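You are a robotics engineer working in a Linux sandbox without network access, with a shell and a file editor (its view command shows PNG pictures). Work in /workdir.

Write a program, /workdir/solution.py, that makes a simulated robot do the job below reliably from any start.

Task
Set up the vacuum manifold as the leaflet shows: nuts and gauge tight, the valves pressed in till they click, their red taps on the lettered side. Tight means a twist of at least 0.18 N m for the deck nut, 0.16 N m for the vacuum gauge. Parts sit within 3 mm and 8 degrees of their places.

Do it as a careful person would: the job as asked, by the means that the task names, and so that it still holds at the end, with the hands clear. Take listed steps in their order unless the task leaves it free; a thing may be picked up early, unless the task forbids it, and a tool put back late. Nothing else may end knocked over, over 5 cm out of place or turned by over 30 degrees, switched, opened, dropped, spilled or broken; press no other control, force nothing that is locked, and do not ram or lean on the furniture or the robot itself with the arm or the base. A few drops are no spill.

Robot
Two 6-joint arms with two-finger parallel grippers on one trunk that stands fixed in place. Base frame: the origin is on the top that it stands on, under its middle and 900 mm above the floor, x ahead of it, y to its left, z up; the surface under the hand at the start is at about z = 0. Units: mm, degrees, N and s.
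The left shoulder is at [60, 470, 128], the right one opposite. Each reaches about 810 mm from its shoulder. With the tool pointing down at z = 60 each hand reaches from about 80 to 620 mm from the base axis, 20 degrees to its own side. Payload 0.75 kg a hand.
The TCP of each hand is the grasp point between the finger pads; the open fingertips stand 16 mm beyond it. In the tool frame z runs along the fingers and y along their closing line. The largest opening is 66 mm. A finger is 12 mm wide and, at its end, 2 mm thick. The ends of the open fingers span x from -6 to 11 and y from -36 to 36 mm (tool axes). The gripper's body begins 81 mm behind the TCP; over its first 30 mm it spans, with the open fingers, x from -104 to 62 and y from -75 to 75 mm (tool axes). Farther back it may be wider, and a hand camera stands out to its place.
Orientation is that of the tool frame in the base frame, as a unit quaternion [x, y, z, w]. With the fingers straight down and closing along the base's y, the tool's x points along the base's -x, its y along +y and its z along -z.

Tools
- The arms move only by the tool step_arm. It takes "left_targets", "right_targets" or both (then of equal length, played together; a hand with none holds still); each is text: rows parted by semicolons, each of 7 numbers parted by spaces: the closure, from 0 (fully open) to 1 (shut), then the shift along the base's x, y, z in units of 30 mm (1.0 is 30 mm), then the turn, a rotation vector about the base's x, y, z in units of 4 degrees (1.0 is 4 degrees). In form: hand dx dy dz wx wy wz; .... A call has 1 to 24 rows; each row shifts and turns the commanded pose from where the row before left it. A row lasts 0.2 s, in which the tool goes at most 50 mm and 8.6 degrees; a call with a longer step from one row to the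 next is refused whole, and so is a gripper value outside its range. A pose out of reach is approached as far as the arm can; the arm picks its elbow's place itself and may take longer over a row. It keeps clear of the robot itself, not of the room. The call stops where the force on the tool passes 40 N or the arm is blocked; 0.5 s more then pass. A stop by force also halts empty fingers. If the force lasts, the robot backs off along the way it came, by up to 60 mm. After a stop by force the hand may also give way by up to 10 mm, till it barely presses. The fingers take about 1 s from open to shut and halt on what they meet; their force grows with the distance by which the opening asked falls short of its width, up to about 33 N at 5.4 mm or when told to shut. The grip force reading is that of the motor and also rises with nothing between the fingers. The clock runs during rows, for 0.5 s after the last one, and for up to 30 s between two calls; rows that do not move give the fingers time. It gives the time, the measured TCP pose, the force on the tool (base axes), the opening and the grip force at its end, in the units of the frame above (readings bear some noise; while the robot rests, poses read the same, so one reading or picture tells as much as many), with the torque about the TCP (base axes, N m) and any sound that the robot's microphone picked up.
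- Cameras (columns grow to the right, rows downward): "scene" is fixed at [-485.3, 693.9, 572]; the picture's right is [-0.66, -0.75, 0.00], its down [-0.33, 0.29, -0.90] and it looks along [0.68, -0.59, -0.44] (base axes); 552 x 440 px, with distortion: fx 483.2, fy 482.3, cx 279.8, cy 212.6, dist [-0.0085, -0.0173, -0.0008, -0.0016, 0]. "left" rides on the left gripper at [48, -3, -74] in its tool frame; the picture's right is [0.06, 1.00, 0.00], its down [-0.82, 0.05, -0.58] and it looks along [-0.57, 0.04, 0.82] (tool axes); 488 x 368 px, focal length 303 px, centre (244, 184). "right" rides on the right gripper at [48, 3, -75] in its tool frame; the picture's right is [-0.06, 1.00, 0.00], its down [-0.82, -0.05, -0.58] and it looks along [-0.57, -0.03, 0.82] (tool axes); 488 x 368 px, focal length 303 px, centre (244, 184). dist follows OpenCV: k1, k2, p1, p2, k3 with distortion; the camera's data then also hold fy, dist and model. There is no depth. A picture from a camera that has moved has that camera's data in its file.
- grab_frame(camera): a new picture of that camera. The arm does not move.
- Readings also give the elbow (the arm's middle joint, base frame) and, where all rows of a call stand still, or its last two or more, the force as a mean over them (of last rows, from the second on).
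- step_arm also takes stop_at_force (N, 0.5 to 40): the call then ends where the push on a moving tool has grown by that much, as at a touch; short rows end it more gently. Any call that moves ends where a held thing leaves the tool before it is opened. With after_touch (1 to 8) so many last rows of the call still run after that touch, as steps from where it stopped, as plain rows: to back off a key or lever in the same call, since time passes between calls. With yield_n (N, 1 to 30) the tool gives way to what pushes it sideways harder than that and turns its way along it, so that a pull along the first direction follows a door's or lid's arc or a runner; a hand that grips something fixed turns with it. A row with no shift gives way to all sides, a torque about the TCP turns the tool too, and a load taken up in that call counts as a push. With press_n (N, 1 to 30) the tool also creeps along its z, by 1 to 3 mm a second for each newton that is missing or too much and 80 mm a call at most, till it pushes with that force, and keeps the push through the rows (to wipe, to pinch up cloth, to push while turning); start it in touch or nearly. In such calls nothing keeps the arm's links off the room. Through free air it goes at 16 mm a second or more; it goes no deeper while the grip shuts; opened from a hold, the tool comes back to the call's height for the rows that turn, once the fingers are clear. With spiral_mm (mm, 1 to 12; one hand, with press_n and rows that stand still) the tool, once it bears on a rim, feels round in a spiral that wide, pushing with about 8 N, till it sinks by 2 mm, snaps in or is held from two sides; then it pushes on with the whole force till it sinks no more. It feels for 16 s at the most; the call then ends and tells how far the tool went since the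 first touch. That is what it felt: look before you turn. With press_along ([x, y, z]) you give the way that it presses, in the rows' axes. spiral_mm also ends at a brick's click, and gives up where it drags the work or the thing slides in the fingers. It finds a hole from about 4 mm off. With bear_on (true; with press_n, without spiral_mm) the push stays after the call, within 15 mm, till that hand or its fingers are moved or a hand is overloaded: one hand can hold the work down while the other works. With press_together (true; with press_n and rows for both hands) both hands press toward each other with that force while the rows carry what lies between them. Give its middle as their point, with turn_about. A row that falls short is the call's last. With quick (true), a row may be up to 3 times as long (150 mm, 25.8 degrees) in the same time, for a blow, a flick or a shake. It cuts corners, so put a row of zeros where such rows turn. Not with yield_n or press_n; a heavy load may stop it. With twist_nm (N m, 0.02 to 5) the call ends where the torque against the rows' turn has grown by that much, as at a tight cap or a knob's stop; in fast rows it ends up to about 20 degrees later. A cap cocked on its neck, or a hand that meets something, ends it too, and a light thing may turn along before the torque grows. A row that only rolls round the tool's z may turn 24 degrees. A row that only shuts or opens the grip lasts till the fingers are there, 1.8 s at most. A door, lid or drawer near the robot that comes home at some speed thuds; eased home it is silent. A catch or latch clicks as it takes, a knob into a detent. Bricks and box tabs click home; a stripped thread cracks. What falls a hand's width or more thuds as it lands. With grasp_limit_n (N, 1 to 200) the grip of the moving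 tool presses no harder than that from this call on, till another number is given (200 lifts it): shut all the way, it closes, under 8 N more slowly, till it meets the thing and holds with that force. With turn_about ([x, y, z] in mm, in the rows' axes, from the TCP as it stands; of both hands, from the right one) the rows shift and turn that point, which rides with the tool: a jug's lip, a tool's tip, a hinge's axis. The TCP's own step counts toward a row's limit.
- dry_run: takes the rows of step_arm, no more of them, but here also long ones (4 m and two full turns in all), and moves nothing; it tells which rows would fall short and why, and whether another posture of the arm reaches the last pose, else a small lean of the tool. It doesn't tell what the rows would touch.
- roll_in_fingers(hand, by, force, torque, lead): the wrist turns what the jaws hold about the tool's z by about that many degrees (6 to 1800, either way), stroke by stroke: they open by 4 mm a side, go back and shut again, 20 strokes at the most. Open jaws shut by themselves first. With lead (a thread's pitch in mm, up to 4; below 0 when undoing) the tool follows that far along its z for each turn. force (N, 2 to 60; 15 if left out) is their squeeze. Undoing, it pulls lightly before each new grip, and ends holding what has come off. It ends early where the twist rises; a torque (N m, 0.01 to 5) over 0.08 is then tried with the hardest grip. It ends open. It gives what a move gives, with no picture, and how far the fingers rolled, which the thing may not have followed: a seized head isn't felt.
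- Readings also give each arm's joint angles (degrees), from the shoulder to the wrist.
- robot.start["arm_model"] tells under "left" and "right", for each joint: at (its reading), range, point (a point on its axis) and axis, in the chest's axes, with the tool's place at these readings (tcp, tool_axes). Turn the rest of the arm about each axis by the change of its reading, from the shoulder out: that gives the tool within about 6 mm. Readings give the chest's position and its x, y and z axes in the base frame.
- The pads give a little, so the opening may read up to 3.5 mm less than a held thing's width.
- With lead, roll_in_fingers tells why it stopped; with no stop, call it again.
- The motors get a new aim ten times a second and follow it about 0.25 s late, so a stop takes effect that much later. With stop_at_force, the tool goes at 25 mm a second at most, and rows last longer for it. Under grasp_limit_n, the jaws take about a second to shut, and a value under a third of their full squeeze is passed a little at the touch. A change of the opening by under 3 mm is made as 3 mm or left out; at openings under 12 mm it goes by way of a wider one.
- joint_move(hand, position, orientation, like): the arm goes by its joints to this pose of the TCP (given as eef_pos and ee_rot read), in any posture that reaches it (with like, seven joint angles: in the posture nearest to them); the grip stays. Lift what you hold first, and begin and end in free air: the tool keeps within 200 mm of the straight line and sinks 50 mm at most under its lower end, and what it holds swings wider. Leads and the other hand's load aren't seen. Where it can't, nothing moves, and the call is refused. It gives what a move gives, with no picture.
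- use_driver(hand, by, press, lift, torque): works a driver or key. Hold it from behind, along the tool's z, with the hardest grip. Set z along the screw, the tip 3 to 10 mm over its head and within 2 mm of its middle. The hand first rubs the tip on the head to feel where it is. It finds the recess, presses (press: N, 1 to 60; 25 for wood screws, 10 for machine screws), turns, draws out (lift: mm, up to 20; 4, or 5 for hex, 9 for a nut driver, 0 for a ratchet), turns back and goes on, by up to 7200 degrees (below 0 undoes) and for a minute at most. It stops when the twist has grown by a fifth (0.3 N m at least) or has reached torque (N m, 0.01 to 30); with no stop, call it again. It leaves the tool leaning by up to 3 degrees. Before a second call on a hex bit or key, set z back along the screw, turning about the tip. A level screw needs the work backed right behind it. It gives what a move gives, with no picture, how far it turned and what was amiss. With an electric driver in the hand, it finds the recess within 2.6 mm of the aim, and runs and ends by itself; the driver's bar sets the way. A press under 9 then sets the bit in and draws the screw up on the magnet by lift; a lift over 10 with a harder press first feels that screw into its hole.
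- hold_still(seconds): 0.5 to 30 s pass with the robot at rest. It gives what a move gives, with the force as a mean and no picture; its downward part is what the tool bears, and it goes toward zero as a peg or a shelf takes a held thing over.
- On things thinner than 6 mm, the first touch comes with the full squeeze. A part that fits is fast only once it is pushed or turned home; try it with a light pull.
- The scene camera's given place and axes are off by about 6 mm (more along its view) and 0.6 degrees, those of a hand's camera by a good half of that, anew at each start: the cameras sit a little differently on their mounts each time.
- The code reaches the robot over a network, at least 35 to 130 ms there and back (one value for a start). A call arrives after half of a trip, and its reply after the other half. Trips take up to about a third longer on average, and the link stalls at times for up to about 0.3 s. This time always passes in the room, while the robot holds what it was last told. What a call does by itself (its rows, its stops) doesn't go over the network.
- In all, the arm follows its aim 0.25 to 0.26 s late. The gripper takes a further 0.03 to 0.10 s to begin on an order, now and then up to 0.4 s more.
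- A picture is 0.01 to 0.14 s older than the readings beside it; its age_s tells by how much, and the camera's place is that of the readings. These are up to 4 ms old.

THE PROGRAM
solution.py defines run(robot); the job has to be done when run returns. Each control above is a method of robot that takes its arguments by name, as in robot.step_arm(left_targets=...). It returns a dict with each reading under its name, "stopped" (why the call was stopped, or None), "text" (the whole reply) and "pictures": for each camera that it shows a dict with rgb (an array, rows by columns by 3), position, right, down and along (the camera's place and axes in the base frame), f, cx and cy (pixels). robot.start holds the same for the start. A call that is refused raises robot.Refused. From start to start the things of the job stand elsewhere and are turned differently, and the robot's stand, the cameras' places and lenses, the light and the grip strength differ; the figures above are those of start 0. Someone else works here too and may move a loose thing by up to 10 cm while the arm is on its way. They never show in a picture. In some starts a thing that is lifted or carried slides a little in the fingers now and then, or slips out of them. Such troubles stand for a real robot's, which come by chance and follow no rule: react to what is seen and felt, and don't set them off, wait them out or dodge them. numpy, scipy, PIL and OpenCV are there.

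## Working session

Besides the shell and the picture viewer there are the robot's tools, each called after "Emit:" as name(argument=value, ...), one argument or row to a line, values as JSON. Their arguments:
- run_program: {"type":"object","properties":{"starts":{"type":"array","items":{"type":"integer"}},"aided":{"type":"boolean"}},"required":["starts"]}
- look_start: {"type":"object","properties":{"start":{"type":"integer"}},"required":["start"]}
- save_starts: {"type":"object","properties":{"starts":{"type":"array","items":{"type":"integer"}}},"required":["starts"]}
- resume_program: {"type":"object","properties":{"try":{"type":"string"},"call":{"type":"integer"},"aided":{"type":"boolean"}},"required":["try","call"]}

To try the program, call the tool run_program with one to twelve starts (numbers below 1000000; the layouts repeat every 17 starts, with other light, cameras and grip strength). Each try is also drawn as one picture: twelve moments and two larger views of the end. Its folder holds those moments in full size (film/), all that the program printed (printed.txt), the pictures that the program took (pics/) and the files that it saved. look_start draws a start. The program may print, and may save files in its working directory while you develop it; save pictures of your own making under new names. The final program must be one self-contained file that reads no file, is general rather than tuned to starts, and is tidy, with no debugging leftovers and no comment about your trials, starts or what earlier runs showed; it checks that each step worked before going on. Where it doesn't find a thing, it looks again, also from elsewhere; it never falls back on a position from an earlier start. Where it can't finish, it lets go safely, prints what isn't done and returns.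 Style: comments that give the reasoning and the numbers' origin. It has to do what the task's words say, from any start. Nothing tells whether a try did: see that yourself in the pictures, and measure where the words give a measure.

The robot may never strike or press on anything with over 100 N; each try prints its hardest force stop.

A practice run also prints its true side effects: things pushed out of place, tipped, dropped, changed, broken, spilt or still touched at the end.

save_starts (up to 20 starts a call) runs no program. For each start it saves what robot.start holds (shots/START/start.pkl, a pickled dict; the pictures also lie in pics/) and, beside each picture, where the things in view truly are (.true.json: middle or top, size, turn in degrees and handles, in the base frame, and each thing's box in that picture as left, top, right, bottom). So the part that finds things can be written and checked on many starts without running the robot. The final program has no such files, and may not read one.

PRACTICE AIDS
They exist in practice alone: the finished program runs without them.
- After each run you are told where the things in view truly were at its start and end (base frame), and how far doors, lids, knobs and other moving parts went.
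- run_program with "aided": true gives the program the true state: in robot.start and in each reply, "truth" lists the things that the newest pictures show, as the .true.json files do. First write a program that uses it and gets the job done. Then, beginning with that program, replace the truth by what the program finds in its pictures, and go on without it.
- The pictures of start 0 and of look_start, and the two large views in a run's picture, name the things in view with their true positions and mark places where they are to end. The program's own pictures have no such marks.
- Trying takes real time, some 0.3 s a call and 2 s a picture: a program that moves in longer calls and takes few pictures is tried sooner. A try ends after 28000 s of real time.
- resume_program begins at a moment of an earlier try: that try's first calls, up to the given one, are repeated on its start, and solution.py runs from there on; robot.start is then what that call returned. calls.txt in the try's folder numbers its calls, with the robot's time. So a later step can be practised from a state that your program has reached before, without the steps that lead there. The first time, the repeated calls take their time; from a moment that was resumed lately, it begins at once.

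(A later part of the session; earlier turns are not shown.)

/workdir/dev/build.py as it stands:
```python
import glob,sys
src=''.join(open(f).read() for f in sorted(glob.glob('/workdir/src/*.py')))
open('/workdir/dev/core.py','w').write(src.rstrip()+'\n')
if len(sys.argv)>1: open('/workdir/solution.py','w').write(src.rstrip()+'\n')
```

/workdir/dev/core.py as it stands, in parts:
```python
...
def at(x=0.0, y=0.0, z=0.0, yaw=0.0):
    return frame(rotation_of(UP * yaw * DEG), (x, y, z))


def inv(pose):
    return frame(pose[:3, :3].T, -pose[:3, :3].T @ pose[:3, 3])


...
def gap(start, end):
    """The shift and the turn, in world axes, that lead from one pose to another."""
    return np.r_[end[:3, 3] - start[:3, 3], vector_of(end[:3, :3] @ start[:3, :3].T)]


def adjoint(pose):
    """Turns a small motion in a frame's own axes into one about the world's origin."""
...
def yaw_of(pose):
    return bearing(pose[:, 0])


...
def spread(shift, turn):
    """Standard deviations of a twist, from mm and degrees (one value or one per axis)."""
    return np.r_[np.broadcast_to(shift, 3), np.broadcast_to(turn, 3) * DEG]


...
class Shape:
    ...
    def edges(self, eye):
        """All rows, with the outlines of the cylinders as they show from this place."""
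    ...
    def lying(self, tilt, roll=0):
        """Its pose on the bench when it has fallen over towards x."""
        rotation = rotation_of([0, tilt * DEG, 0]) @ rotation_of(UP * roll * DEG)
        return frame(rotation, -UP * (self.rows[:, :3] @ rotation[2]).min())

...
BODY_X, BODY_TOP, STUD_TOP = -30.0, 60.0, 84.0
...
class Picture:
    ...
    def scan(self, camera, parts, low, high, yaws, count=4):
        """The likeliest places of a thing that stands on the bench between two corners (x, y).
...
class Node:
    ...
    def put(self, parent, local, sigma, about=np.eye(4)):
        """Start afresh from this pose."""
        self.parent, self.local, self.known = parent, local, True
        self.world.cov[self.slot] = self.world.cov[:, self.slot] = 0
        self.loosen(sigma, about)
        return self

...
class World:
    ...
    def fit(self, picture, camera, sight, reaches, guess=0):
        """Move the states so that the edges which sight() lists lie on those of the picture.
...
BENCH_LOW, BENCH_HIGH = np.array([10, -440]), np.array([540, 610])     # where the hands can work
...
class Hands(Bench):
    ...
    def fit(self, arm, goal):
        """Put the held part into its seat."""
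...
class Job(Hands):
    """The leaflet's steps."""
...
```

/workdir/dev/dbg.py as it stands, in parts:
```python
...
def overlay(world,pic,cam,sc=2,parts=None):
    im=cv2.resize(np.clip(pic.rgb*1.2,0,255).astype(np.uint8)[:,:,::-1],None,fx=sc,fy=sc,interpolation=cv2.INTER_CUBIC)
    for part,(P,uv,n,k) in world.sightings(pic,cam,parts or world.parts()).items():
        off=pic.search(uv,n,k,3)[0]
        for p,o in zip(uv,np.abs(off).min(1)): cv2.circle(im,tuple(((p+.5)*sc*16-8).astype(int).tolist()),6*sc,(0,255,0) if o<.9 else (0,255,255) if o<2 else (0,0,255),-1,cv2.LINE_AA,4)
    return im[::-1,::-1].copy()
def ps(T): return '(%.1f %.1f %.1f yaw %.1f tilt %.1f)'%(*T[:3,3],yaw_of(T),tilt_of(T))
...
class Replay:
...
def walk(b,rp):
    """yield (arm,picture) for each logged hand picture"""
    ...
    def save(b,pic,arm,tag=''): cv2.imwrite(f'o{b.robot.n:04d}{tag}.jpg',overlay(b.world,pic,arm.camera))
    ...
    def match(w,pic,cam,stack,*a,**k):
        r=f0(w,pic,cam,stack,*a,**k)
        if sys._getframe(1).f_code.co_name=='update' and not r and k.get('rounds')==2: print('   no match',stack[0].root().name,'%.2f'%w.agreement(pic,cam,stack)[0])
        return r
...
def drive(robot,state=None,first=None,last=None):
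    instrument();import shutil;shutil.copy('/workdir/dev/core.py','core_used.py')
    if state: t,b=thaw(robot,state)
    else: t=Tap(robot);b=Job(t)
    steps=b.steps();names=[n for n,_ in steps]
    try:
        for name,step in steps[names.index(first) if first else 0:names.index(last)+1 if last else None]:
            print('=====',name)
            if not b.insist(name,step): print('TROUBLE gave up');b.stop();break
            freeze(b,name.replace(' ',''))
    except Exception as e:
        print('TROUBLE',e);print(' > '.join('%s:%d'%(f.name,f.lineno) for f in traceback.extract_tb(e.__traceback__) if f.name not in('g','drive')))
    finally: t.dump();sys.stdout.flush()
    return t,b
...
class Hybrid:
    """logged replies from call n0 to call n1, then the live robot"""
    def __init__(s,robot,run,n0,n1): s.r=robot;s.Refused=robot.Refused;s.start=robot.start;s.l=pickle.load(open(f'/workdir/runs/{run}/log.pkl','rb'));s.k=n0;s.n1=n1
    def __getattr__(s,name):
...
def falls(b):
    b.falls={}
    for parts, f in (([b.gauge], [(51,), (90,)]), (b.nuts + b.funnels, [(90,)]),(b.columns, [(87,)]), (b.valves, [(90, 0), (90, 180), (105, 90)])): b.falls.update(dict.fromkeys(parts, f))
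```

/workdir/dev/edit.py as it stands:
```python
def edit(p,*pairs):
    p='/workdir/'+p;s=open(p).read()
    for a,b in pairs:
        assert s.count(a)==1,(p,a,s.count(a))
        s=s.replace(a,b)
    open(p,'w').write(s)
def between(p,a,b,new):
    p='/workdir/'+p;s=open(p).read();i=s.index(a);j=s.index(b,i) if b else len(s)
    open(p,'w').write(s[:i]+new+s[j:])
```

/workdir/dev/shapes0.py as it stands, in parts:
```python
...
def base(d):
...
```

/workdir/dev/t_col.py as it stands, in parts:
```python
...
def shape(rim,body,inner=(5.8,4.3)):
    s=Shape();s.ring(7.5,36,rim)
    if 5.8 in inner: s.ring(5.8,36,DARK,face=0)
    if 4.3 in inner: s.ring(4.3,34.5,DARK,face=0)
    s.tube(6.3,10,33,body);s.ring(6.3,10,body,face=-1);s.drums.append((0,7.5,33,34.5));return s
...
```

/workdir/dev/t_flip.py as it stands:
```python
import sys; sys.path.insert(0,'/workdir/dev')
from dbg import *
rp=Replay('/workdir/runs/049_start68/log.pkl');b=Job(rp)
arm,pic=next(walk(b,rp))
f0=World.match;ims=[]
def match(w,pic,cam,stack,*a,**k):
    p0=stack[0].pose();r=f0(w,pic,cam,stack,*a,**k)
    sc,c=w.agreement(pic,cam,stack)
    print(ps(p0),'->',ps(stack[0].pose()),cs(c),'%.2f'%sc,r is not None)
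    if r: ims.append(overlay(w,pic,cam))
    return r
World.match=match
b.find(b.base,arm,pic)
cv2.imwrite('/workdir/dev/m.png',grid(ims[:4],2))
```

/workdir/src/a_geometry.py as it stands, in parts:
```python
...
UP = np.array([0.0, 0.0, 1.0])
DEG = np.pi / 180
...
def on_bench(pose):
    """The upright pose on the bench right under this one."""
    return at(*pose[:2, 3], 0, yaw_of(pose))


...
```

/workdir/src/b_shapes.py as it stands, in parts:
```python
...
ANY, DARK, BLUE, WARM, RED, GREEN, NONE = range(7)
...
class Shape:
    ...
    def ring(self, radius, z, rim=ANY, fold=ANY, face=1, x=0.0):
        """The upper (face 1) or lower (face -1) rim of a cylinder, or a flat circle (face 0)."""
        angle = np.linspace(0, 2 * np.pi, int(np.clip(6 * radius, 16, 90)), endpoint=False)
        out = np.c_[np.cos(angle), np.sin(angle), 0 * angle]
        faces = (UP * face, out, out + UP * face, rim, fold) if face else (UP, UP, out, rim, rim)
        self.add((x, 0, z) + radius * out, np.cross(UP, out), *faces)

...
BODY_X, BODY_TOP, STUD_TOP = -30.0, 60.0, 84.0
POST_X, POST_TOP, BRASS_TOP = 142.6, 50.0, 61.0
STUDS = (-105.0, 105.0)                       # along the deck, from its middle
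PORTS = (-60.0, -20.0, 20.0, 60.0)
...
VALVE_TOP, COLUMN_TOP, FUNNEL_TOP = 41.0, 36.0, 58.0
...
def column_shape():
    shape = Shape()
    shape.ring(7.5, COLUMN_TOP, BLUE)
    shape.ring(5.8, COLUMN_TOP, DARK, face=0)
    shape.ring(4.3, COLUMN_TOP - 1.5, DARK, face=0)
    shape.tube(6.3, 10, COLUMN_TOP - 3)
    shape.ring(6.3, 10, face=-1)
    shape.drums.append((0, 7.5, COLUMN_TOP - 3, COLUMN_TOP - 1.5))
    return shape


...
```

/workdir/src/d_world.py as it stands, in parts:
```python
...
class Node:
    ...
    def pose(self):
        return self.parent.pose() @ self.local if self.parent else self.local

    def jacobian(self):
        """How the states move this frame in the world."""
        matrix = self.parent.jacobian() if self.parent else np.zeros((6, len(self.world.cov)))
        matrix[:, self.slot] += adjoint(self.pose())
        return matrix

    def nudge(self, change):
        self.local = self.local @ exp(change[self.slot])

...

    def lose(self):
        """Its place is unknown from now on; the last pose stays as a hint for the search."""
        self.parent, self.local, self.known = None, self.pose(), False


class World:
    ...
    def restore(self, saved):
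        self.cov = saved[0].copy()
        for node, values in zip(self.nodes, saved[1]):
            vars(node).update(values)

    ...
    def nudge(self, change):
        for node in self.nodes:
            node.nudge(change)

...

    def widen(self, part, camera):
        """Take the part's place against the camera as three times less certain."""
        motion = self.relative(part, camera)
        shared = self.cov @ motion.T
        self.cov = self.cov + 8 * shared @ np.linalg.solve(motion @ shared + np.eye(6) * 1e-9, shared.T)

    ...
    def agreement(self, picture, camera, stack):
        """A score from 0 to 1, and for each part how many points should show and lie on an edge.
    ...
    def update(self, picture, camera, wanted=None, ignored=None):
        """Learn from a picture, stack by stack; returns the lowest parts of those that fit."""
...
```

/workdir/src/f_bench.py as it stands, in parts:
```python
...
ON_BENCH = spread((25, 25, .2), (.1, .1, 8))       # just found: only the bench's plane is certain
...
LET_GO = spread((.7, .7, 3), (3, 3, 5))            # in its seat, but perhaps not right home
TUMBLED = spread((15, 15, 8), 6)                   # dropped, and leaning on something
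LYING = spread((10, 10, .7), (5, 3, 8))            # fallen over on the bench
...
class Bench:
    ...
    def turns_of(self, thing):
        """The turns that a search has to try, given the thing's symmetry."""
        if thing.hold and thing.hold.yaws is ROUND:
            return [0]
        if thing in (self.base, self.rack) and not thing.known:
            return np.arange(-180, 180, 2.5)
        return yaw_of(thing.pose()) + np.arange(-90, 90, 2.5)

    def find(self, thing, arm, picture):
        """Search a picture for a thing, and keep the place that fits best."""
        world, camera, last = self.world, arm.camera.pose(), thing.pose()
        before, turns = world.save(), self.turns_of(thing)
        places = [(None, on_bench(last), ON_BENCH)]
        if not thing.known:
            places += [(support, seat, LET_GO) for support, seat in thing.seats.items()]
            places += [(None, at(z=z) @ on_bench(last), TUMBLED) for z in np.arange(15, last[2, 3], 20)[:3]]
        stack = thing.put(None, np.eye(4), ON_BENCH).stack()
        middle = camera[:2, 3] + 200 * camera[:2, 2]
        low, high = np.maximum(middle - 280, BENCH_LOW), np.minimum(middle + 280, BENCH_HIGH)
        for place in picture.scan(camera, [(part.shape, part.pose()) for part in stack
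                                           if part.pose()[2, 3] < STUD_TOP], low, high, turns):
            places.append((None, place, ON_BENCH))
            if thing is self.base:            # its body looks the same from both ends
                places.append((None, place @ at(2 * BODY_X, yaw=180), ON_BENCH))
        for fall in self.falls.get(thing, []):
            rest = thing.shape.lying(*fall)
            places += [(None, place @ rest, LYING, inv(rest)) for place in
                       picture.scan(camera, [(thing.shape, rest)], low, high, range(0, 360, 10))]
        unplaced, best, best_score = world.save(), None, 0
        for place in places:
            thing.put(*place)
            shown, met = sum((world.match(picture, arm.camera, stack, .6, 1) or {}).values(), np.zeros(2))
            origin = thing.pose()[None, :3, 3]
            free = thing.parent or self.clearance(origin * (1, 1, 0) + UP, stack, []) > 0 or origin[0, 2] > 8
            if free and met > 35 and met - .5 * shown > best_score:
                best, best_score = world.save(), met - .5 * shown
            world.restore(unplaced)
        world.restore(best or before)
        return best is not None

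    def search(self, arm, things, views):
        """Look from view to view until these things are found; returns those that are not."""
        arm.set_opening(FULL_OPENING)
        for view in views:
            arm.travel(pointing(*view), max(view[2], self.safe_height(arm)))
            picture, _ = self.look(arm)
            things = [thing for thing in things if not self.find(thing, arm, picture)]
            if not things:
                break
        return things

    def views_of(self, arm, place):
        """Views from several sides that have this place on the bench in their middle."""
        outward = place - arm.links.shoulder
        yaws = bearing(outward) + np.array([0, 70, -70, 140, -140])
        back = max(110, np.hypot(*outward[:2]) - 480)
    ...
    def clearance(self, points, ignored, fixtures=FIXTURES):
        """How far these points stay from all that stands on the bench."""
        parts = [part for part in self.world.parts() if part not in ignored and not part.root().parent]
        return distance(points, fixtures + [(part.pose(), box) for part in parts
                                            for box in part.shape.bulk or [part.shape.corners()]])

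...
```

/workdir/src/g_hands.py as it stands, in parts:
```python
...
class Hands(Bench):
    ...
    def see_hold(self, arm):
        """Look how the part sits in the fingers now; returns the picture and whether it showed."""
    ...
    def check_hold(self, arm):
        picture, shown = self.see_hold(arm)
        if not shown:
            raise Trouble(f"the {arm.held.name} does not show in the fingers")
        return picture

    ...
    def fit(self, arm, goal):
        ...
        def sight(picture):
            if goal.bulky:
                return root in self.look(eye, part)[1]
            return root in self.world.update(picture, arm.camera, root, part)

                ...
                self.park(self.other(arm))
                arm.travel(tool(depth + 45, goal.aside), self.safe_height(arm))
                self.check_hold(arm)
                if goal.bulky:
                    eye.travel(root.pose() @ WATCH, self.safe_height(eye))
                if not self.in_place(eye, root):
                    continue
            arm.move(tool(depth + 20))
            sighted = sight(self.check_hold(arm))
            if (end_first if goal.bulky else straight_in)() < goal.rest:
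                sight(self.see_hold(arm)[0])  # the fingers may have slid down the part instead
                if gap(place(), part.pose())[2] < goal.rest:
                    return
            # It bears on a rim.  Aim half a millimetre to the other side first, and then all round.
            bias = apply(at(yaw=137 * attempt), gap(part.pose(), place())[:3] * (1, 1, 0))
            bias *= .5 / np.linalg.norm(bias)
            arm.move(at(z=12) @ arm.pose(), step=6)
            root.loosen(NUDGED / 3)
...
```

```bash
cd /workdir; export OMP_NUM_THREADS=1 OPENBLAS_NUM_THREADS=1; cat dev/edit.py; python - <<'E'
import sys;sys.path.insert(0,'dev')
def rep(f,a,b):
    s=open('src/'+f).read();assert s.count(a)==1,(f,a);open('src/'+f,'w').write(s.replace(a,b))
rep('b_shapes.py','shape.ring(7.5, COLUMN_TOP, BLUE)\n','shape.ring(7.5, COLUMN_TOP)               # in the hand\'s shadow its blue is nearly black\n')
rep('b_shapes.py','''STUDS = (-105.0''','''END_FOR_END = at(2 * BODY_X, yaw=180)         # a turn that leaves the body as it looked
STUDS = (-105.0''')
rep('d_world.py','''    def lose(self):''','''    def reframe(self, change):
        """Shift and turn the frame on the part, which stays as certain as it was."""
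        self.local, motion, cov = self.local @ change, adjoint(inv(change)), self.world.cov
        cov[self.slot] = motion @ cov[self.slot]
        cov[:, self.slot] = cov[:, self.slot] @ motion.T

    def lose(self):''')
rep('f_bench.py','''        before, turns = world.save(), self.turns_of(thing)
''','''        before, turns = world.save(), self.turns_of(thing)
        either_way = thing is self.base and not thing.known
''')
rep('f_bench.py','''            if thing is self.base:            # its body looks the same from both ends
                places.append((None, place @ at(2 * BODY_X, yaw=180), ON_BENCH))
''','''            if either_way:
                places.append((None, place @ END_FOR_END, ON_BENCH))
''')
rep('f_bench.py','''        world.restore(best or before)
        return best is not None
''','''        world.restore(best or before)
        if best and either_way and not self.tell_ends(arm, picture):
            world.restore(before)
            return False
        return best is not None

    def tell_ends(self, arm, picture):
        """Turn the base's frame the way that its plate and post show; False if they hardly show."""
        merits = []
        for _ in range(2):
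            self.base.reframe(END_FOR_END)
            shown, met = self.world.agreement(picture, arm.camera, [self.base])[1][self.base]
            merits.append(met - .5 * shown)
        if merits[0] > merits[1]:
            self.base.reframe(END_FOR_END)
        self.last_merits = merits
        return abs(merits[0] - merits[1]) > 0
''')
rep('g_hands.py','''            sighted = sight(self.check_hold(arm))
''','''            # Close over the dark deck a black nut may not show; then the look from higher up has to do.
            picture, shown = self.see_hold(arm)
            sighted = sight(picture) and shown
''')
E
python dev/build.py; cat > dev/t_ends.py <<'E'
import sys; sys.path.insert(0,'/workdir/dev')
from dbg import *
import glob
seen={}
for d in sorted(glob.glob('/workdir/runs/*_start*/log.pkl')):
    r=int(d.split('/')[3][:3])
    if r in(35,36,37,41,45,49): seen[d.split('start')[1].split('/')[0]]=d
for s,d in list(seen.items())[int(sys.argv[1])::2]:
    rp=Replay(d);rp.log=rp.log[:30];b=Job(rp);out=[];k=0
    for arm,pic in walk(b,rp):
        if arm is not b.left or k>3 or all(t.known for t in(b.base,b.deck,b.rack)): break
        b.world.update(pic,arm.camera);k+=1
        for t in (b.base,b.deck,b.rack):
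            if not t.known and b.find(t,arm,pic): out.append('%s@%d(%.0f %.0f %.0f)'%(t.name[-4:],k,*t.pose()[:2,3],yaw_of(t.pose()))+(' m%s'%np.array(b.last_merits) if t is b.base else ''))
    print(s,*out,flush=True)
E
python dev/t_ends.py 0 > dev/e0.txt 2>&1 & python dev/t_ends.py 1 > dev/e1.txt 2>&1; wait; cat dev/e0.txt dev/e1.txt | sort -n
```

```text
def edit(p,*pairs):
    p='/workdir/'+p;s=open(p).read()
    for a,b in pairs:
        assert s.count(a)==1,(p,a,s.count(a))
        s=s.replace(a,b)
    open(p,'w').write(s)
def between(p,a,b,new):
    p='/workdir/'+p;s=open(p).read();i=s.index(a);j=s.index(b,i) if b else len(s)
    open(p,'w').write(s[:i]+new+s[j:])
1
2
3
4
5
6
18 base@1(245 132 -79) m[220.  302.5] deck@1(324 352 1) rack@2(331 491 1)
20 base@1(231 113 -107) m[177.5 314.5] deck@2(256 385 10) rack@2(298 507 2)
23 base@1(206 146 -67) m[135.  245.5] deck@2(326 388 6) rack@2(256 501 9)
24 base@1(241 103 -87) m[147.5 260. ] deck@1(241 348 3) rack@2(282 496 2)
25 base@1(246 123 -108) m[126. 187.] deck@2(342 388 3) rack@2(335 506 -2)
26 base@1(209 134 -67) m[172. 253.] deck@2(293 388 -0) rack@2(284 493 -10)
27 base@1(223 87 -87) m[132.5 235. ] deck@1(163 345 8) rack@2(317 495 -10)
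28 base@1(277 84 -84) m[139.5 258. ] deck@2(338 380 9) rack@2(341 508 -7)
29 base@1(213 93 -68) m[ 21.5 133.5] deck@2(287 356 7) rack@2(302 483 4)
31 base@1(254 89 -95) m[167.5 279.5] deck@1(250 329 -8) rack@2(349 499 5)
32 base@1(205 117 -70) m[110.5 229.5] deck@2(361 375 5) rack@2(304 488 -1)
33 base@1(218 124 -97) m[179.5 273.5] deck@2(310 373 -9) rack@2(380 496 -4)
34 base@1(271 161 -104) m[245.5 301. ] deck@2(293 382 -2) rack@2(280 500 -7)
35 base@1(246 131 -78) m[217. 324.] deck@1(323 352 1) rack@2(329 491 1)
36 base@1(246 139 -99) m[199.5 313.5] deck@1(300 362 -2) rack@2(300 496 -13)
37 base@1(229 111 -107) m[197.5 320. ] deck@2(255 383 10) rack@2(292 506 3)
38 base@1(230 164 -79) m[304. 361.] deck@2(290 395 1) rack@2(302 502 -5)
39 base@1(180 142 -77) m[ 64. 162.] deck@2(299 385 -4) rack@2(295 485 -11)
40 base@1(204 147 -67) m[124.  229.5] deck@2(322 389 6) rack@2(253 501 9)
41 base@1(241 97 -88) m[156. 279.] deck@1(242 342 2) rack@2(282 491 2)
42 deck@2(336 401 2) rack@2(322 509 -1)
43 base@1(206 138 -67) m[140.5 233.5] deck@2(291 390 -0) rack@2(282 494 -10)
44 base@1(223 81 -88) m[172.  284.5] deck@1(164 340 8) rack@2(314 492 -10)
45 base@1(277 84 -84) m[126.  232.5] deck@1(337 378 10) rack@2(341 507 -8)
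47 base@1(207 141 -82) m[240. 313.] deck@2(310 410 -1) rack@2(287 509 -5)
48 base@1(257 98 -94) m[160.5 274.5] deck@1(243 339 -7) rack@2(347 503 4)
49 base@1(205 114 -70) m[ 65.  185.5] deck@2(353 372 5) rack@2(301 483 -1)
50 base@1(218 126 -97) m[192.  292.5] deck@2(306 376 -9) rack@2(375 499 -4)
51 base@1(270 161 -104) m[276.5 319.5] deck@2(290 381 -2) rack@2(278 499 -7)
52 base@1(244 137 -78) m[206.5 313. ] deck@1(321 358 1) rack@2(325 496 1)
53 base@1(246 140 -99) m[220.  327.5] deck@2(297 366 -2) rack@2(298 499 -14)
54 base@1(231 115 -107) m[213. 346.] deck@2(255 387 11) rack@2(291 510 3)
55 base@1(232 159 -79) m[295.5 355. ] deck@2(295 396 0) rack@2(308 502 -5)
56 base@1(180 145 -77) m[ 82. 170.] deck@2(295 389 -4) rack@2(284 491 -10)
57 base@1(204 148 -67) m[159.5 261.5] deck@2(325 390 6) rack@2(256 502 9)
58 base@1(241 97 -88) m[131.  253.5] deck@1(243 342 2) rack@2(287 488 1)
59 base@1(248 131 -108) m[ 69.  145.5] deck@2(349 393 3) rack@2(341 513 -1)
60 base@1(207 136 -67) m[162. 258.] deck@2(294 388 -0) rack@2(278 495 -9)
61 base@1(222 84 -87) m[146.5 245.5] deck@1(164 343 8) rack@2(315 494 -10)
62 base@1(279 81 -84) m[131.  248.5] deck@2(340 378 9) rack@2(343 506 -7)
63 base@1(218 98 -68) m[ 82. 186.] deck@2(271 372 7) rack@2(288 493 5)
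64 base@1(210 139 -82) m[153. 251.] deck@2(323 406 -1) rack@2(299 505 -5)
65 base@1(255 96 -94) m[155.5 275. ] deck@1(244 337 -7) rack@2(344 504 5)
66 base@1(204 117 -70) m[ 83.5 201. ] deck@2(356 375 5) rack@2(298 487 -1)
68 base@1(272 160 -104) m[320.5 261.5] deck@2(292 380 -2) rack@2(278 498 -7)
```

```bash
cd /workdir; export OMP_NUM_THREADS=1 OPENBLAS_NUM_THREADS=1; head -24 runs/037_start42/log.txt | cut -c1-120; sed -i "s#'/workdir/runs/049_start68/log.pkl'#'/workdir/runs/%s/log.pkl'%sys.argv[1]#; s#if r: ims.append#ims.append#" dev/t_flip.py; sed -i 's/ims\[:4\]/ims[1:5]/' dev/t_flip.py; python dev/t_flip.py 037_start42; python -c "
import cv2;i=cv2.imread('dev/m.png');cv2.imwrite('dev/m.png',cv2.resize(i,None,fx=.7,fy=.7,interpolation=cv2.INTER_AREA))"
```

```text
===== survey
2 t5 l look 
2 t5 l find manifold base (250.1 134.6 0.0 yaw -107.8 tilt 0.0)
2 t5 l find deck NO
2 t5 l find valve rack NO
4 t19 l look base:191/357
4 t19 l find deck (353.9 387.7 0.2 yaw 3.0 tilt 0.0)
4 t19 l find valve rack (348.0 504.1 0.1 yaw -1.4 tilt 0.0)
7 t30 r look 
7 t30 r find waste trough (236.6 -110.9 0.0 yaw 0.5 tilt 0.0)
7 t30 r find funnel rack NO
7 t30 r find gauge NO
7 t30 r find nut 1 NO
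7 t30 r find nut 2 NO
9 t41 r look base:464/525 trough:341/363 deck:133/174
9 t41 r find funnel rack (285.1 -190.6 0.0 yaw 0.6 tilt 0.0)
9 t41 r find gauge (394.9 -258.3 -0.0 yaw 0.0 tilt 0.0)
9 t41 r find nut 1 NO
9 t41 r find nut 2 NO
11 t48 r look base:350/415 frack:97/107 f1:62/73 f2:63/73 f3:67/82 f4:50/77 trough:277/313 gauge:44/81
11 t48 r find nut 1 (142.0 -298.5 -0.0 yaw 0.1 tilt 0.0)
11 t48 r find nut 2 (232.4 -289.9 -0.0 yaw 0.0 tilt 0.0)
== state survey call 12
===== waste trough
(0.0 0.0 0.0 yaw 0.0 tilt 0.0) -> (0.0 0.0 0.0 yaw 0.0 tilt 0.0) manifold base:34/234 0.14 False
(246.0 150.0 0.0 yaw -110.0 tilt 0.0) -> (246.0 150.0 0.0 yaw -110.0 tilt 0.0) manifold base:280/796 0.36 False
(266.5 206.4 0.0 yaw 70.0 tilt 0.0) -> (266.5 206.4 0.0 yaw 70.0 tilt 0.0) manifold base:257/802 0.30 False
(254.0 174.0 0.0 yaw -110.0 tilt 0.0) -> (254.0 174.0 0.0 yaw -110.0 tilt 0.0) manifold base:248/854 0.29 False
(274.5 230.4 0.0 yaw 70.0 tilt 0.0) -> (274.5 230.4 0.0 yaw 70.0 tilt 0.0) manifold base:218/775 0.26 False
(276.0 232.0 0.0 yaw 70.0 tilt 0.0) -> (276.0 232.0 0.0 yaw 70.0 tilt 0.0) manifold base:235/764 0.26 False
(255.5 175.6 0.0 yaw -110.0 tilt 0.0) -> (255.5 175.6 0.0 yaw -110.0 tilt 0.0) manifold base:261/841 0.29 False
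(260.0 188.0 0.0 yaw -110.0 tilt 0.0) -> (260.0 188.0 0.0 yaw -110.0 tilt 0.0) manifold base:220/853 0.21 False
(280.5 244.4 0.0 yaw 70.0 tilt 0.0) -> (280.5 244.4 0.0 yaw 70.0 tilt 0.0) manifold base:210/727 0.22 False
```

View /workdir/dev/m.png

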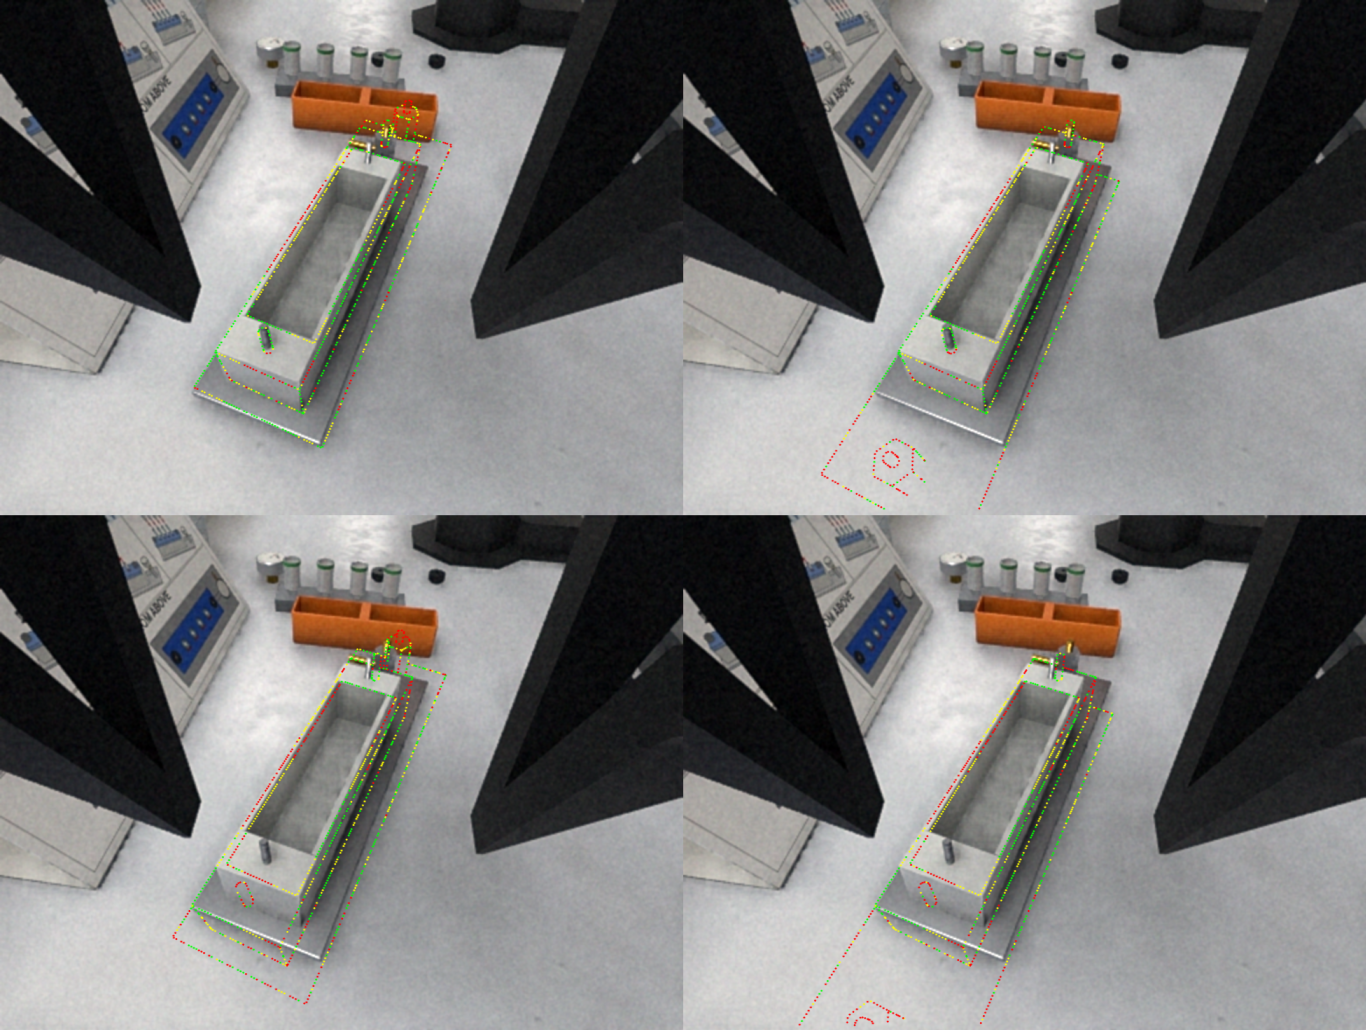

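```bash
cd /workdir; export OMP_NUM_THREADS=1 OPENBLAS_NUM_THREADS=1; cat > dev/t_later.py <<'E'
import sys; sys.path.insert(0,'/workdir/dev')
from dbg import *
rp=Replay('/workdir/runs/049_start68/log.pkl');b=Job(rp);k=0
for arm,pic in walk(b,rp):
    b.world.update(pic,arm.camera);k+=1
    for t in (b.deck,b.rack) if arm is b.left else (b.trough,):
        if not t.known: b.find(t,arm,pic)
    s=b.world.save();b.last_merits=None;r=b.find(b.base,arm,pic);print(k,arm.side,r,ps(b.base.pose()),b.last_merits);b.world.restore(s)
E
python dev/t_later.py &
cat > dev/t_first.py <<'E'
import sys; sys.path.insert(0,'/workdir/dev')
from dbg import *
for run in('037_start42','049_start68','036_start25','045_start59','041_start51','037_start34'):
    rp=Replay(f'/workdir/runs/{run}/log.pkl');b=Job(rp);arm,pic=next(walk(b,rp));w=b.world;cam=arm.camera.pose()
    b.base.put(None,np.eye(4),ON_BENCH);mid=cam[:2,3]+200*cam[:2,2]
    pl=pic.scan(cam,[(b.base.shape,np.eye(4))],np.maximum(mid-280,BENCH_LOW),np.minimum(mid+280,BENCH_HIGH),np.arange(-180,180,2.5));s=w.save()
    for name,reaches in(('12',(12,7,4,3,2)),('12x',(12,12,7,7,4,3,2)),('20',(20,12,7,4,3,2)),('7x',(7,7,7,4,4,3,2))):
        o=[]
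        for p in pl:
            w.restore(s);b.base.put(None,p,ON_BENCH);w.fit(pic,arm.camera,partial(w.sightings,pic,arm.camera,[b.base]),reaches);o.append(w.agreement(pic,arm.camera,[b.base])[0])
        print(run,name,np.array(o))
E
python dev/t_first.py > dev/e0.txt; wait; cat dev/e0.txt
```

```text
1 left True (272.0 160.0 -0.0 yaw -104.3 tilt 0.0) [np.float64(320.5), np.float64(261.5)]
2 left False (0.0 0.0 0.0 yaw 0.0 tilt 0.0) None
3 left False (0.0 0.0 0.0 yaw 0.0 tilt 0.0) None
4 left False (0.0 0.0 0.0 yaw 0.0 tilt 0.0) None
5 left True (274.9 157.8 -0.0 yaw -104.2 tilt 0.0) [np.float64(224.0), np.float64(256.0)]
6 left True (271.3 153.2 0.0 yaw -104.9 tilt 0.0) [np.float64(233.5), np.float64(270.5)]
7 left True (272.5 157.9 0.0 yaw -104.8 tilt 0.1) [np.float64(247.5), np.float64(295.0)]
8 right True (288.4 153.2 -0.0 yaw -106.8 tilt 0.0) [np.float64(154.0), np.float64(214.5)]
9 right True (275.8 153.2 -0.0 yaw -104.2 tilt 0.0) [np.float64(110.0), np.float64(177.0)]
10 right False (0.0 0.0 0.0 yaw 0.0 tilt 0.0) None
11 right False (0.0 0.0 0.0 yaw 0.0 tilt 0.0) None
037_start42 12 [0.55 0.36 0.44 0.38]
037_start42 12x [0.63 0.46 0.43 0.36]
037_start42 20 [0.56 0.46 0.43 0.4 ]
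037_start42 7x [0.56 0.36 0.38 0.36]
049_start68 12 [0.9  0.51 0.49 0.48]
049_start68 12x [0.9  0.53 0.41 0.5 ]
049_start68 20 [0.9  0.52 0.49 0.49]
049_start68 7x [0.9  0.56 0.56 0.49]
036_start25 12 [0.45 0.44 0.45 0.4 ]
036_start25 12x [0.62 0.47 0.44 0.37]
036_start25 20 [0.62 0.46 0.45 0.46]
036_start25 7x [0.61 0.46 0.44 0.42]
045_start59 12 [0.49 0.33 0.39 0.37]
045_start59 12x [0.62 0.43 0.39 0.38]
045_start59 20 [0.63 0.4  0.39 0.38]
045_start59 7x [0.64 0.32 0.31 0.35]
041_start51 12 [0.89 0.57 0.47 0.53]
041_start51 12x [0.89 0.56 0.47 0.52]
041_start51 20 [0.89 0.56 0.47 0.49]
041_start51 7x [0.89 0.56 0.46 0.53]
037_start34 12 [0.88 0.53 0.52 0.47]
037_start34 12x [0.88 0.52 0.53 0.46]
037_start34 20 [0.88 0.53 0.52 0.46]
037_start34 7x [0.88 0.53 0.53 0.47]
```

```bash
cd /workdir; export OMP_NUM_THREADS=1 OPENBLAS_NUM_THREADS=1; cat > dev/t_first.py <<'E'
import sys; sys.path.insert(0,'/workdir/dev')
from dbg import *
ims=[]
for run in('037_start42','045_start59'):
    rp=Replay(f'/workdir/runs/{run}/log.pkl');b=Job(rp);arm,pic=next(walk(b,rp));w=b.world;cam=arm.camera.pose()
    b.base.put(None,np.eye(4),ON_BENCH);mid=cam[:2,3]+200*cam[:2,2]
    pl=pic.scan(cam,[(b.base.shape,np.eye(4))],np.maximum(mid-280,BENCH_LOW),np.minimum(mid+280,BENCH_HIGH),np.arange(-180,180,2.5));s=w.save()
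    b.base.put(None,pl[0],ON_BENCH);w.fit(pic,arm.camera,partial(w.sightings,pic,arm.camera,[b.base]),(12,12,7,7,4,3,2));print(ps(b.base.pose()),w.agreement(pic,arm.camera,[b.base])[0],arm.links.offset,arm.links.give,gap(cam,arm.camera.pose())/spread(1,1))
    ims.append(cv2.resize(overlay(w,pic,arm.camera)[130:700,230:720],None,fx=1.4,fy=1.4))
    for k in range(3):
        w.fit(pic,arm.camera,partial(w.sightings,pic,arm.camera,[b.base]),(7,4,3,2));print(ps(b.base.pose()),w.agreement(pic,arm.camera,[b.base])[0])
cv2.imwrite('/workdir/dev/m.png',np.hstack(ims))
E
python dev/t_first.py; grep -h "look" runs/045_start59/log.txt | head -12 | cut -c1-110
```

```text
(248.3 128.8 0.0 yaw -107.6 tilt 0.0) 0.6288035499358978 [-0.19 -0.61 -0.06  2.44 -0.36 -0.22] [ 0.   -0.13 -0.02 -0.    0.    0.  ] [-4.46 -0.43  2.6  -3.06  0.2  -0.09]
(248.3 128.3 0.0 yaw -107.6 tilt 0.0) 0.6195939320979743
(248.2 128.0 0.0 yaw -107.6 tilt 0.0) 0.6272102263251927
(248.2 127.7 0.0 yaw -107.6 tilt 0.0) 0.6282949371348757
(247.4 127.1 0.0 yaw -107.8 tilt 0.0) 0.624901761427984 [-0.2  -0.72 -0.07  2.54 -0.55 -0.23] [ 0.   -0.16 -0.02 -0.    0.   -0.  ] [-4.76 -0.47  3.23 -3.38 -0.09 -0.07]
(247.2 127.0 0.0 yaw -107.8 tilt 0.0) 0.6196358144026332
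(247.2 126.9 0.0 yaw -107.8 tilt 0.0) 0.619633437032917
(247.1 126.8 0.0 yaw -107.8 tilt 0.0) 0.6271840341494066
3 t6 l look 
5 t17 l look base:0.76/354
9 t26 r look 
11 t37 r look base:0.86/534 trough:0.83/364 deck:0.87/196
13 t43 r look frack:0.86/435 base:0.88/434 trough:0.86/337 deck:0.85/32
17 t54 l look trough:0.72/520 frack:0.82/311
19 t56 l look trough:0.77/383 frack:0.75/295 n2:0.84/64
33 t78 r look base:0.79/584 vrack:0.57/149 deck:0.70/135
36 t78 r look base:0.74/545 trough:0.57/272 vrack:0.67/174 deck:0.62/147
45 t78 r look base:0.55/696
48 t101 l look base:0.93/291
52 t110 l look deck:1.00/361 vrack:0.65/146
```

View /workdir/dev/m.png

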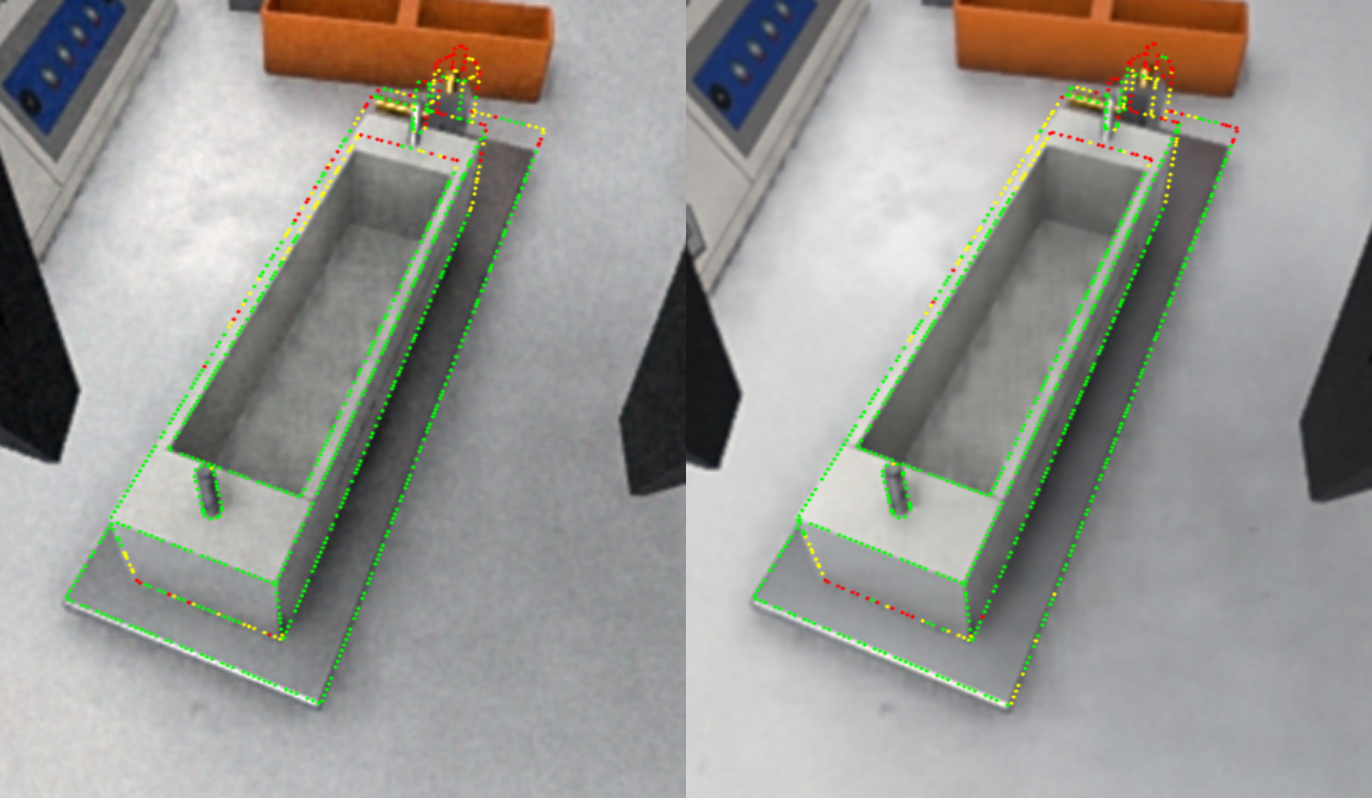

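```bash
cd /workdir; export OMP_NUM_THREADS=1 OPENBLAS_NUM_THREADS=1; python - <<'E'
import sys;sys.path.insert(0,'dev')
from edit import *
between('src/f_bench.py','    def find(self, thing, arm, picture):','    def search(self, arm, things, views):','''    def scan_for(self, thing, arm, picture, turns):
        """Where on the bench a picture suggests that a thing stands or lies."""
        camera, stack = arm.camera.pose(), thing.put(None, np.eye(4), ON_BENCH).stack()
        middle = camera[:2, 3] + 200 * camera[:2, 2]
        low, high = np.maximum(middle - 280, BENCH_LOW), np.minimum(middle + 280, BENCH_HIGH)
        parts = [(part.shape, part.pose()) for part in stack if part.pose()[2, 3] < STUD_TOP]
        places = [(None, place, ON_BENCH) for place in picture.scan(camera, parts, low, high, turns)]
        for fall in self.falls.get(thing, []):
            rest = thing.shape.lying(*fall)
            places += [(None, place @ rest, LYING, inv(rest)) for place in
                       picture.scan(camera, [(thing.shape, rest)], low, high, range(0, 360, 10))]
        return places

    def find(self, thing, arm, picture):
        """Search a picture for a thing, and keep the place that fits best."""
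        world, last, known = self.world, thing.pose(), thing.known
        before, turns = world.save(), self.turns_of(thing)
        likely = [(None, on_bench(last), ON_BENCH)]
        if not known:
            likely += [(support, seat, LET_GO) for support, seat in thing.seats.items()]
            likely += [(None, at(z=z) @ on_bench(last), TUMBLED) for z in np.arange(15, last[2, 3], 20)[:3]]
        best, best_score = None, 0
        for pitch in world.pitches(arm.camera):
            world.restore(before)
            world.nudge(pitch)
            places = likely + self.scan_for(thing, arm, picture, turns)
            unplaced, stack = world.save(), thing.stack()
            for place in places:
                world.restore(unplaced)
                thing.put(*place)
                shown, met = sum((world.match(picture, arm.camera, stack, .6, 1) or {}).values(), np.zeros(2))
                origin = thing.pose()[None, :3, 3]
                free = thing.parent or self.clearance(origin * (1, 1, 0) + UP, stack, []) > 0 or origin[0, 2] > 8
                if free and met > 35 and met - .5 * shown > best_score:
                    best, best_score = world.save(), met - .5 * shown
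        world.restore(best or before)
        if best and thing is self.base and not known and not self.tell_ends(arm, picture):
            world.restore(before)
            return False
        return best is not None

    def tell_ends(self, arm, picture):
        """Turn the base's frame the way that its plate and post show; False if they hardly show."""
        merits = []
        for _ in range(2):
            self.base.reframe(END_FOR_END)
            shown, met = self.world.agreement(picture, arm.camera, [self.base])[1][self.base]
            merits.append(met - .5 * shown)
        if merits[0] > merits[1]:
            self.base.reframe(END_FOR_END)
        self.last_merits = merits
        return abs(merits[0] - merits[1]) > 15

''')
edit('src/d_world.py',('''    def widen(self, part, camera):''','''    def pitches(self, camera):
        """Moves of the states that span the doubt about a camera's pitch, if that is over a degree.

        A wrong pitch stretches a long thing, and its far end may then fit the wrong edges.
        """
        rate = camera.pose()[:3, 0] @ camera.jacobian()[3:]
        sigma = np.sqrt(rate @ self.cov @ rate)
        return [share / sigma * self.cov @ rate for share in ((0, -1.5, 1.5) if sigma > DEG else (0,))]

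    def widen(self, part, camera):'''))
E
python dev/build.py; sed -n 1,108p src/a_geometry.py | grep -A8 "def adjoint"; cat > dev/t_ends.py <<'E'
import sys; sys.path.insert(0,'/workdir/dev')
from dbg import *
import glob
seen={}
for d in sorted(glob.glob('/workdir/runs/*_start*/log.pkl')):
    r=int(d.split('/')[3][:3])
    if r in(36,37,41,45,49): seen[d.split('start')[1].split('/')[0]]=d
for s,d in list(seen.items())[int(sys.argv[1])::2]:
    rp=Replay(d);rp.log=rp.log[:40];b=Job(rp);out=[];k=0;T=0;last=b.left;nm=0
    for arm,pic in walk(b,rp):
        want=(b.base,b.deck,b.rack) if arm is b.left else (b.trough,b.funnel_rack,b.gauge,*b.nuts)
        if all(t.known for t in want) and arm is b.right or last is b.right and arm is b.left: break
        last=arm;t0=time.process_time();b.world.update(pic,arm.camera);k+=1
        for t in want:
            if not t.known:
                n=len(b.world.pitches(arm.camera))
                if b.find(t,arm,pic): out.append('%s@%d%s:%.2f'%(t.name[-4:].replace(' ',''),k,'*'*(n>1),b.world.agreement(pic,arm.camera,t.stack())[0])+(' y%.0f m%.0f'%(yaw_of(t.pose()),abs(np.diff(b.last_merits)[0])) if t is b.base else ' y%.0f'%yaw_of(t.pose()) if t is b.rack else ''))
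        T=max(T,time.process_time()-t0)
    print(s,*out,'n%d T%.0f'%(len(out),T),flush=True)
E
python dev/t_ends.py 0 > dev/e0.txt 2>&1 & python dev/t_ends.py 1 > dev/e1.txt 2>&1; wait; cat dev/e0.txt dev/e1.txt | sort -n | sed 's/0\.\([0-9][0-9]\)/\1/g'
```

```text
def adjoint(pose):
    """Turns a small motion in a frame's own axes into one about the world's origin."""
    rotation = pose[:3, :3]
    out = np.zeros((6, 6))
    out[:3, :3] = out[3:, 3:] = rotation
    out[:3, 3:] = np.cross(pose[:3, 3], rotation.T).T
    return out
Still running in the background as job /tmp/bash_jobs.1000/730b769aa175 (pid 15692).
```

```bash
cd /workdir; tail -n +9 /tmp/bash_jobs.1000/730b769aa175/stdout | sed 's/base@/b/;s/deck@/d/;s/rack@/r/g;s/ough@/t/;s/auge@/g/;s/ut[12]@/n/g'; cat /tmp/bash_jobs.1000/730b769aa175/stderr
```

```text
18 b1*:80 y-78 m82 d1:99 r2:84 y1 t3*:84 r4:84 g4:65 n4:99 n4:76 n8 T11
20 b1*:86 y-107 m137 d2:97 r2:89 y2 t3*:90 r4:73 n5:81 n5:74 g8:65 n8 T11
23 b1*:83 y-67 m110 d2:1.00 r2:93 y9 t3*:93 r4:83 n4:94 n4:82 g5:61 n8 T11
24 b1*:87 y-87 m112 d1:1.00 r2:88 y2 t3*:89 r4:81 g4:85 n4:89 n4:81 n8 T11
25 b1*:86 y-106 m102 d2:1.00 r2:91 y-1 t3*:83 r4:80 g4:83 n5:83 n5:73 n8 T11
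26 b1*:83 y-67 m81 d2:1.00 r2:91 y-10 t3*:84 r4:82 g4:61 n4:72 n5:75 n8 T10
27 b1*:84 y-88 m104 d1:1.00 r2:85 y-10 t3*:93 r4:76 g4:69 n5:90 n5:79 n8 T11
28 b1*:88 y-84 m118 d2:1.00 r2:90 y-7 t3*:85 r4:76 g4:73 n4:81 n4:73 n8 T10
29 b1*:71 y-68 m114 d2:1.00 r2:88 y4 t3*:89 r4:77 g4:74 n4:76 n5:80 n8 T10
31 b1*:89 y-95 m112 d1:99 r2:92 y5 t3*:89 r4:83 n5:96 n5:73 n7 T9
32 b1*:83 y-70 m119 d2:99 r2:94 y-1 t3*:93 r4:83 n4:73 n5:84 n7 T9
33 b1*:85 y-97 m94 d2:97 r2:85 y-4 t3*:90 n3:92 r4:87 n4:96 g5:61 n8 T11
34 b1*:88 y-104 m56 d2:98 r2:88 y-7 t3*:83 r4:71 n4:70 g5:67 n5:81 n8 T11
35 b1*:86 y-78 m107 d1:1.00 r2:89 y1 t3*:84 r4:84 n4:96 n4:79 g6:75 n8 T12
36 b1*:90 y-99 m114 d1:1.00 r2:89 y-13 t3*:82 r4:81 n5:74 n5:85 g6:80 n8 T12
37 b1*:86 y-107 m122 d2:97 r2:89 y3 t3*:88 r4:65 n5:91 n5:67 g6:78 n8 T11
38 b1*:87 y-79 m57 d2:97 r2:89 y-5 t3*:92 r4:89 g4:61 n4:98 n5:98 n8 T11
39 b1*:76 y-77 m98 d2:97 r2:80 y-11 t3*:74 r4:73 g4:85 n4:69 n5:93 n8 T11
40 b1*:80 y-67 m106 d2:98 r2:89 y9 t3*:92 r4:78 n4:94 n4:92 g6:84 n8 T11
41 b1*:91 y-88 m123 d1:1.00 r2:90 y2 t3*:89 r4:80 g4:86 n4:85 n4:86 n8 T11
42 b1*:85 y-106 m86 d2:98 r2:88 y-1 t3*:81 r4:75 g4:73 n5:91 n5:91 n8 T12
43 b1*:82 y-67 m94 d2:1.00 r2:91 y-10 t3*:84 r4:77 n4:80 g5:81 n7 T10
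44 b1*:88 y-88 m112 d1:99 r2:90 y-10 t3*:91 r4:83 g4:73 n5:93 n5:92 n8 T10
45 b1*:85 y-84 m106 d1:1.00 r2:88 y-8 t3*:85 r4:76 g4:69 n4:69 n4:78 n8 T10
47 b1*:84 y-82 m73 d2:96 r2:89 y-5 t3*:86 r4:83 g4:66 n5:88 n5:94 n8 T11
48 b1*:89 y-94 m114 d1:95 r2:88 y4 t3*:91 r4:81 g5:64 n5:90 n5:71 n8 T11
49 b1*:79 y-70 m120 d2:91 r2:83 y-1 t3*:90 r4:82 n4:78 g5:65 n5:77 n8 T10
50 b1*:87 y-97 m101 d2:1.00 r2:85 y-4 t3*:85 n3:77 r4:80 n4:91 g5:62 n8 T12
51 b1*:89 y-104 m43 d2:98 r2:91 y-7 t3*:83 r4:77 n4:97 g5:63 n5:76 n8 T12
52 b1*:85 y-78 m106 d1:99 r2:82 y1 t3*:86 r4:82 g4:67 n4:96 n4:77 n8 T10
53 b1*:90 y-99 m108 d2:97 r2:90 y-14 t3*:87 r4:81 g5:61 n5:87 n5:82 n8 T10
54 b1*:90 y-107 m133 d2:1.00 r2:92 y3 t3*:92 r4:81 n5:89 n5:77 g6:80 n8 T12
55 b1*:87 y-79 m60 d2:1.00 r2:91 y-5 t3*:83 r4:83 g4:65 n4:88 n5:91 n8 T10
56 b1*:75 y-77 m88 d2:98 r2:80 y-10 t3*:83 r4:86 g4:81 n4:79 n5:95 n8 T11
57 b1*:86 y-67 m103 d2:1.00 r2:91 y9 t3*:82 r4:74 n4:80 n4:74 g6:66 n8 T11
58 b1*:85 y-88 m122 d1:98 r2:82 y1 t3*:89 r4:79 g4:84 n4:85 n4:80 n8 T11
59 b1*:87 y-106 m114 d2:97 r2:89 y-2 t3*:85 r4:77 g4:74 n5:89 n5:88 n8 T11
60 b1*:83 y-67 m96 d2:1.00 r2:88 y-9 t3*:83 r4:76 n4:72 g5:71 n5:74 n8 T10
61 b1*:85 y-87 m99 d1:98 r2:89 y-10 t3*:88 r4:73 n5:79 n5:71 g6:68 n8 T11
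62 b1*:88 y-84 m118 d2:1.00 r2:87 y-7 t3*:90 r4:82 g4:64 n4:86 n4:74 n8 T9
63 b1*:76 y-68 m104 d2:1.00 r2:90 y5 t3*:89 r4:81 n4:95 g5:68 n5:87 n8 T10
64 b1*:75 y-82 m95 d2:63 r2:79 y-5 t3*:84 r4:84 g4:72 n5:94 n5:92 n8 T10
65 b1*:89 y-94 m120 d1:93 r2:87 y5 t3*:87 r4:79 n5:96 n5:72 g6:88 n8 T11
66 b1*:79 y-70 m115 d2:92 r2:92 y-1 t3*:89 r4:79 n4:74 g5:74 n5:73 n8 T11
68 b1*:82 y-104 m20 d2:97 r2:92 y-7 t8*:87 r9:86 n9:95 n10:75 g11:85 n8 T12
```

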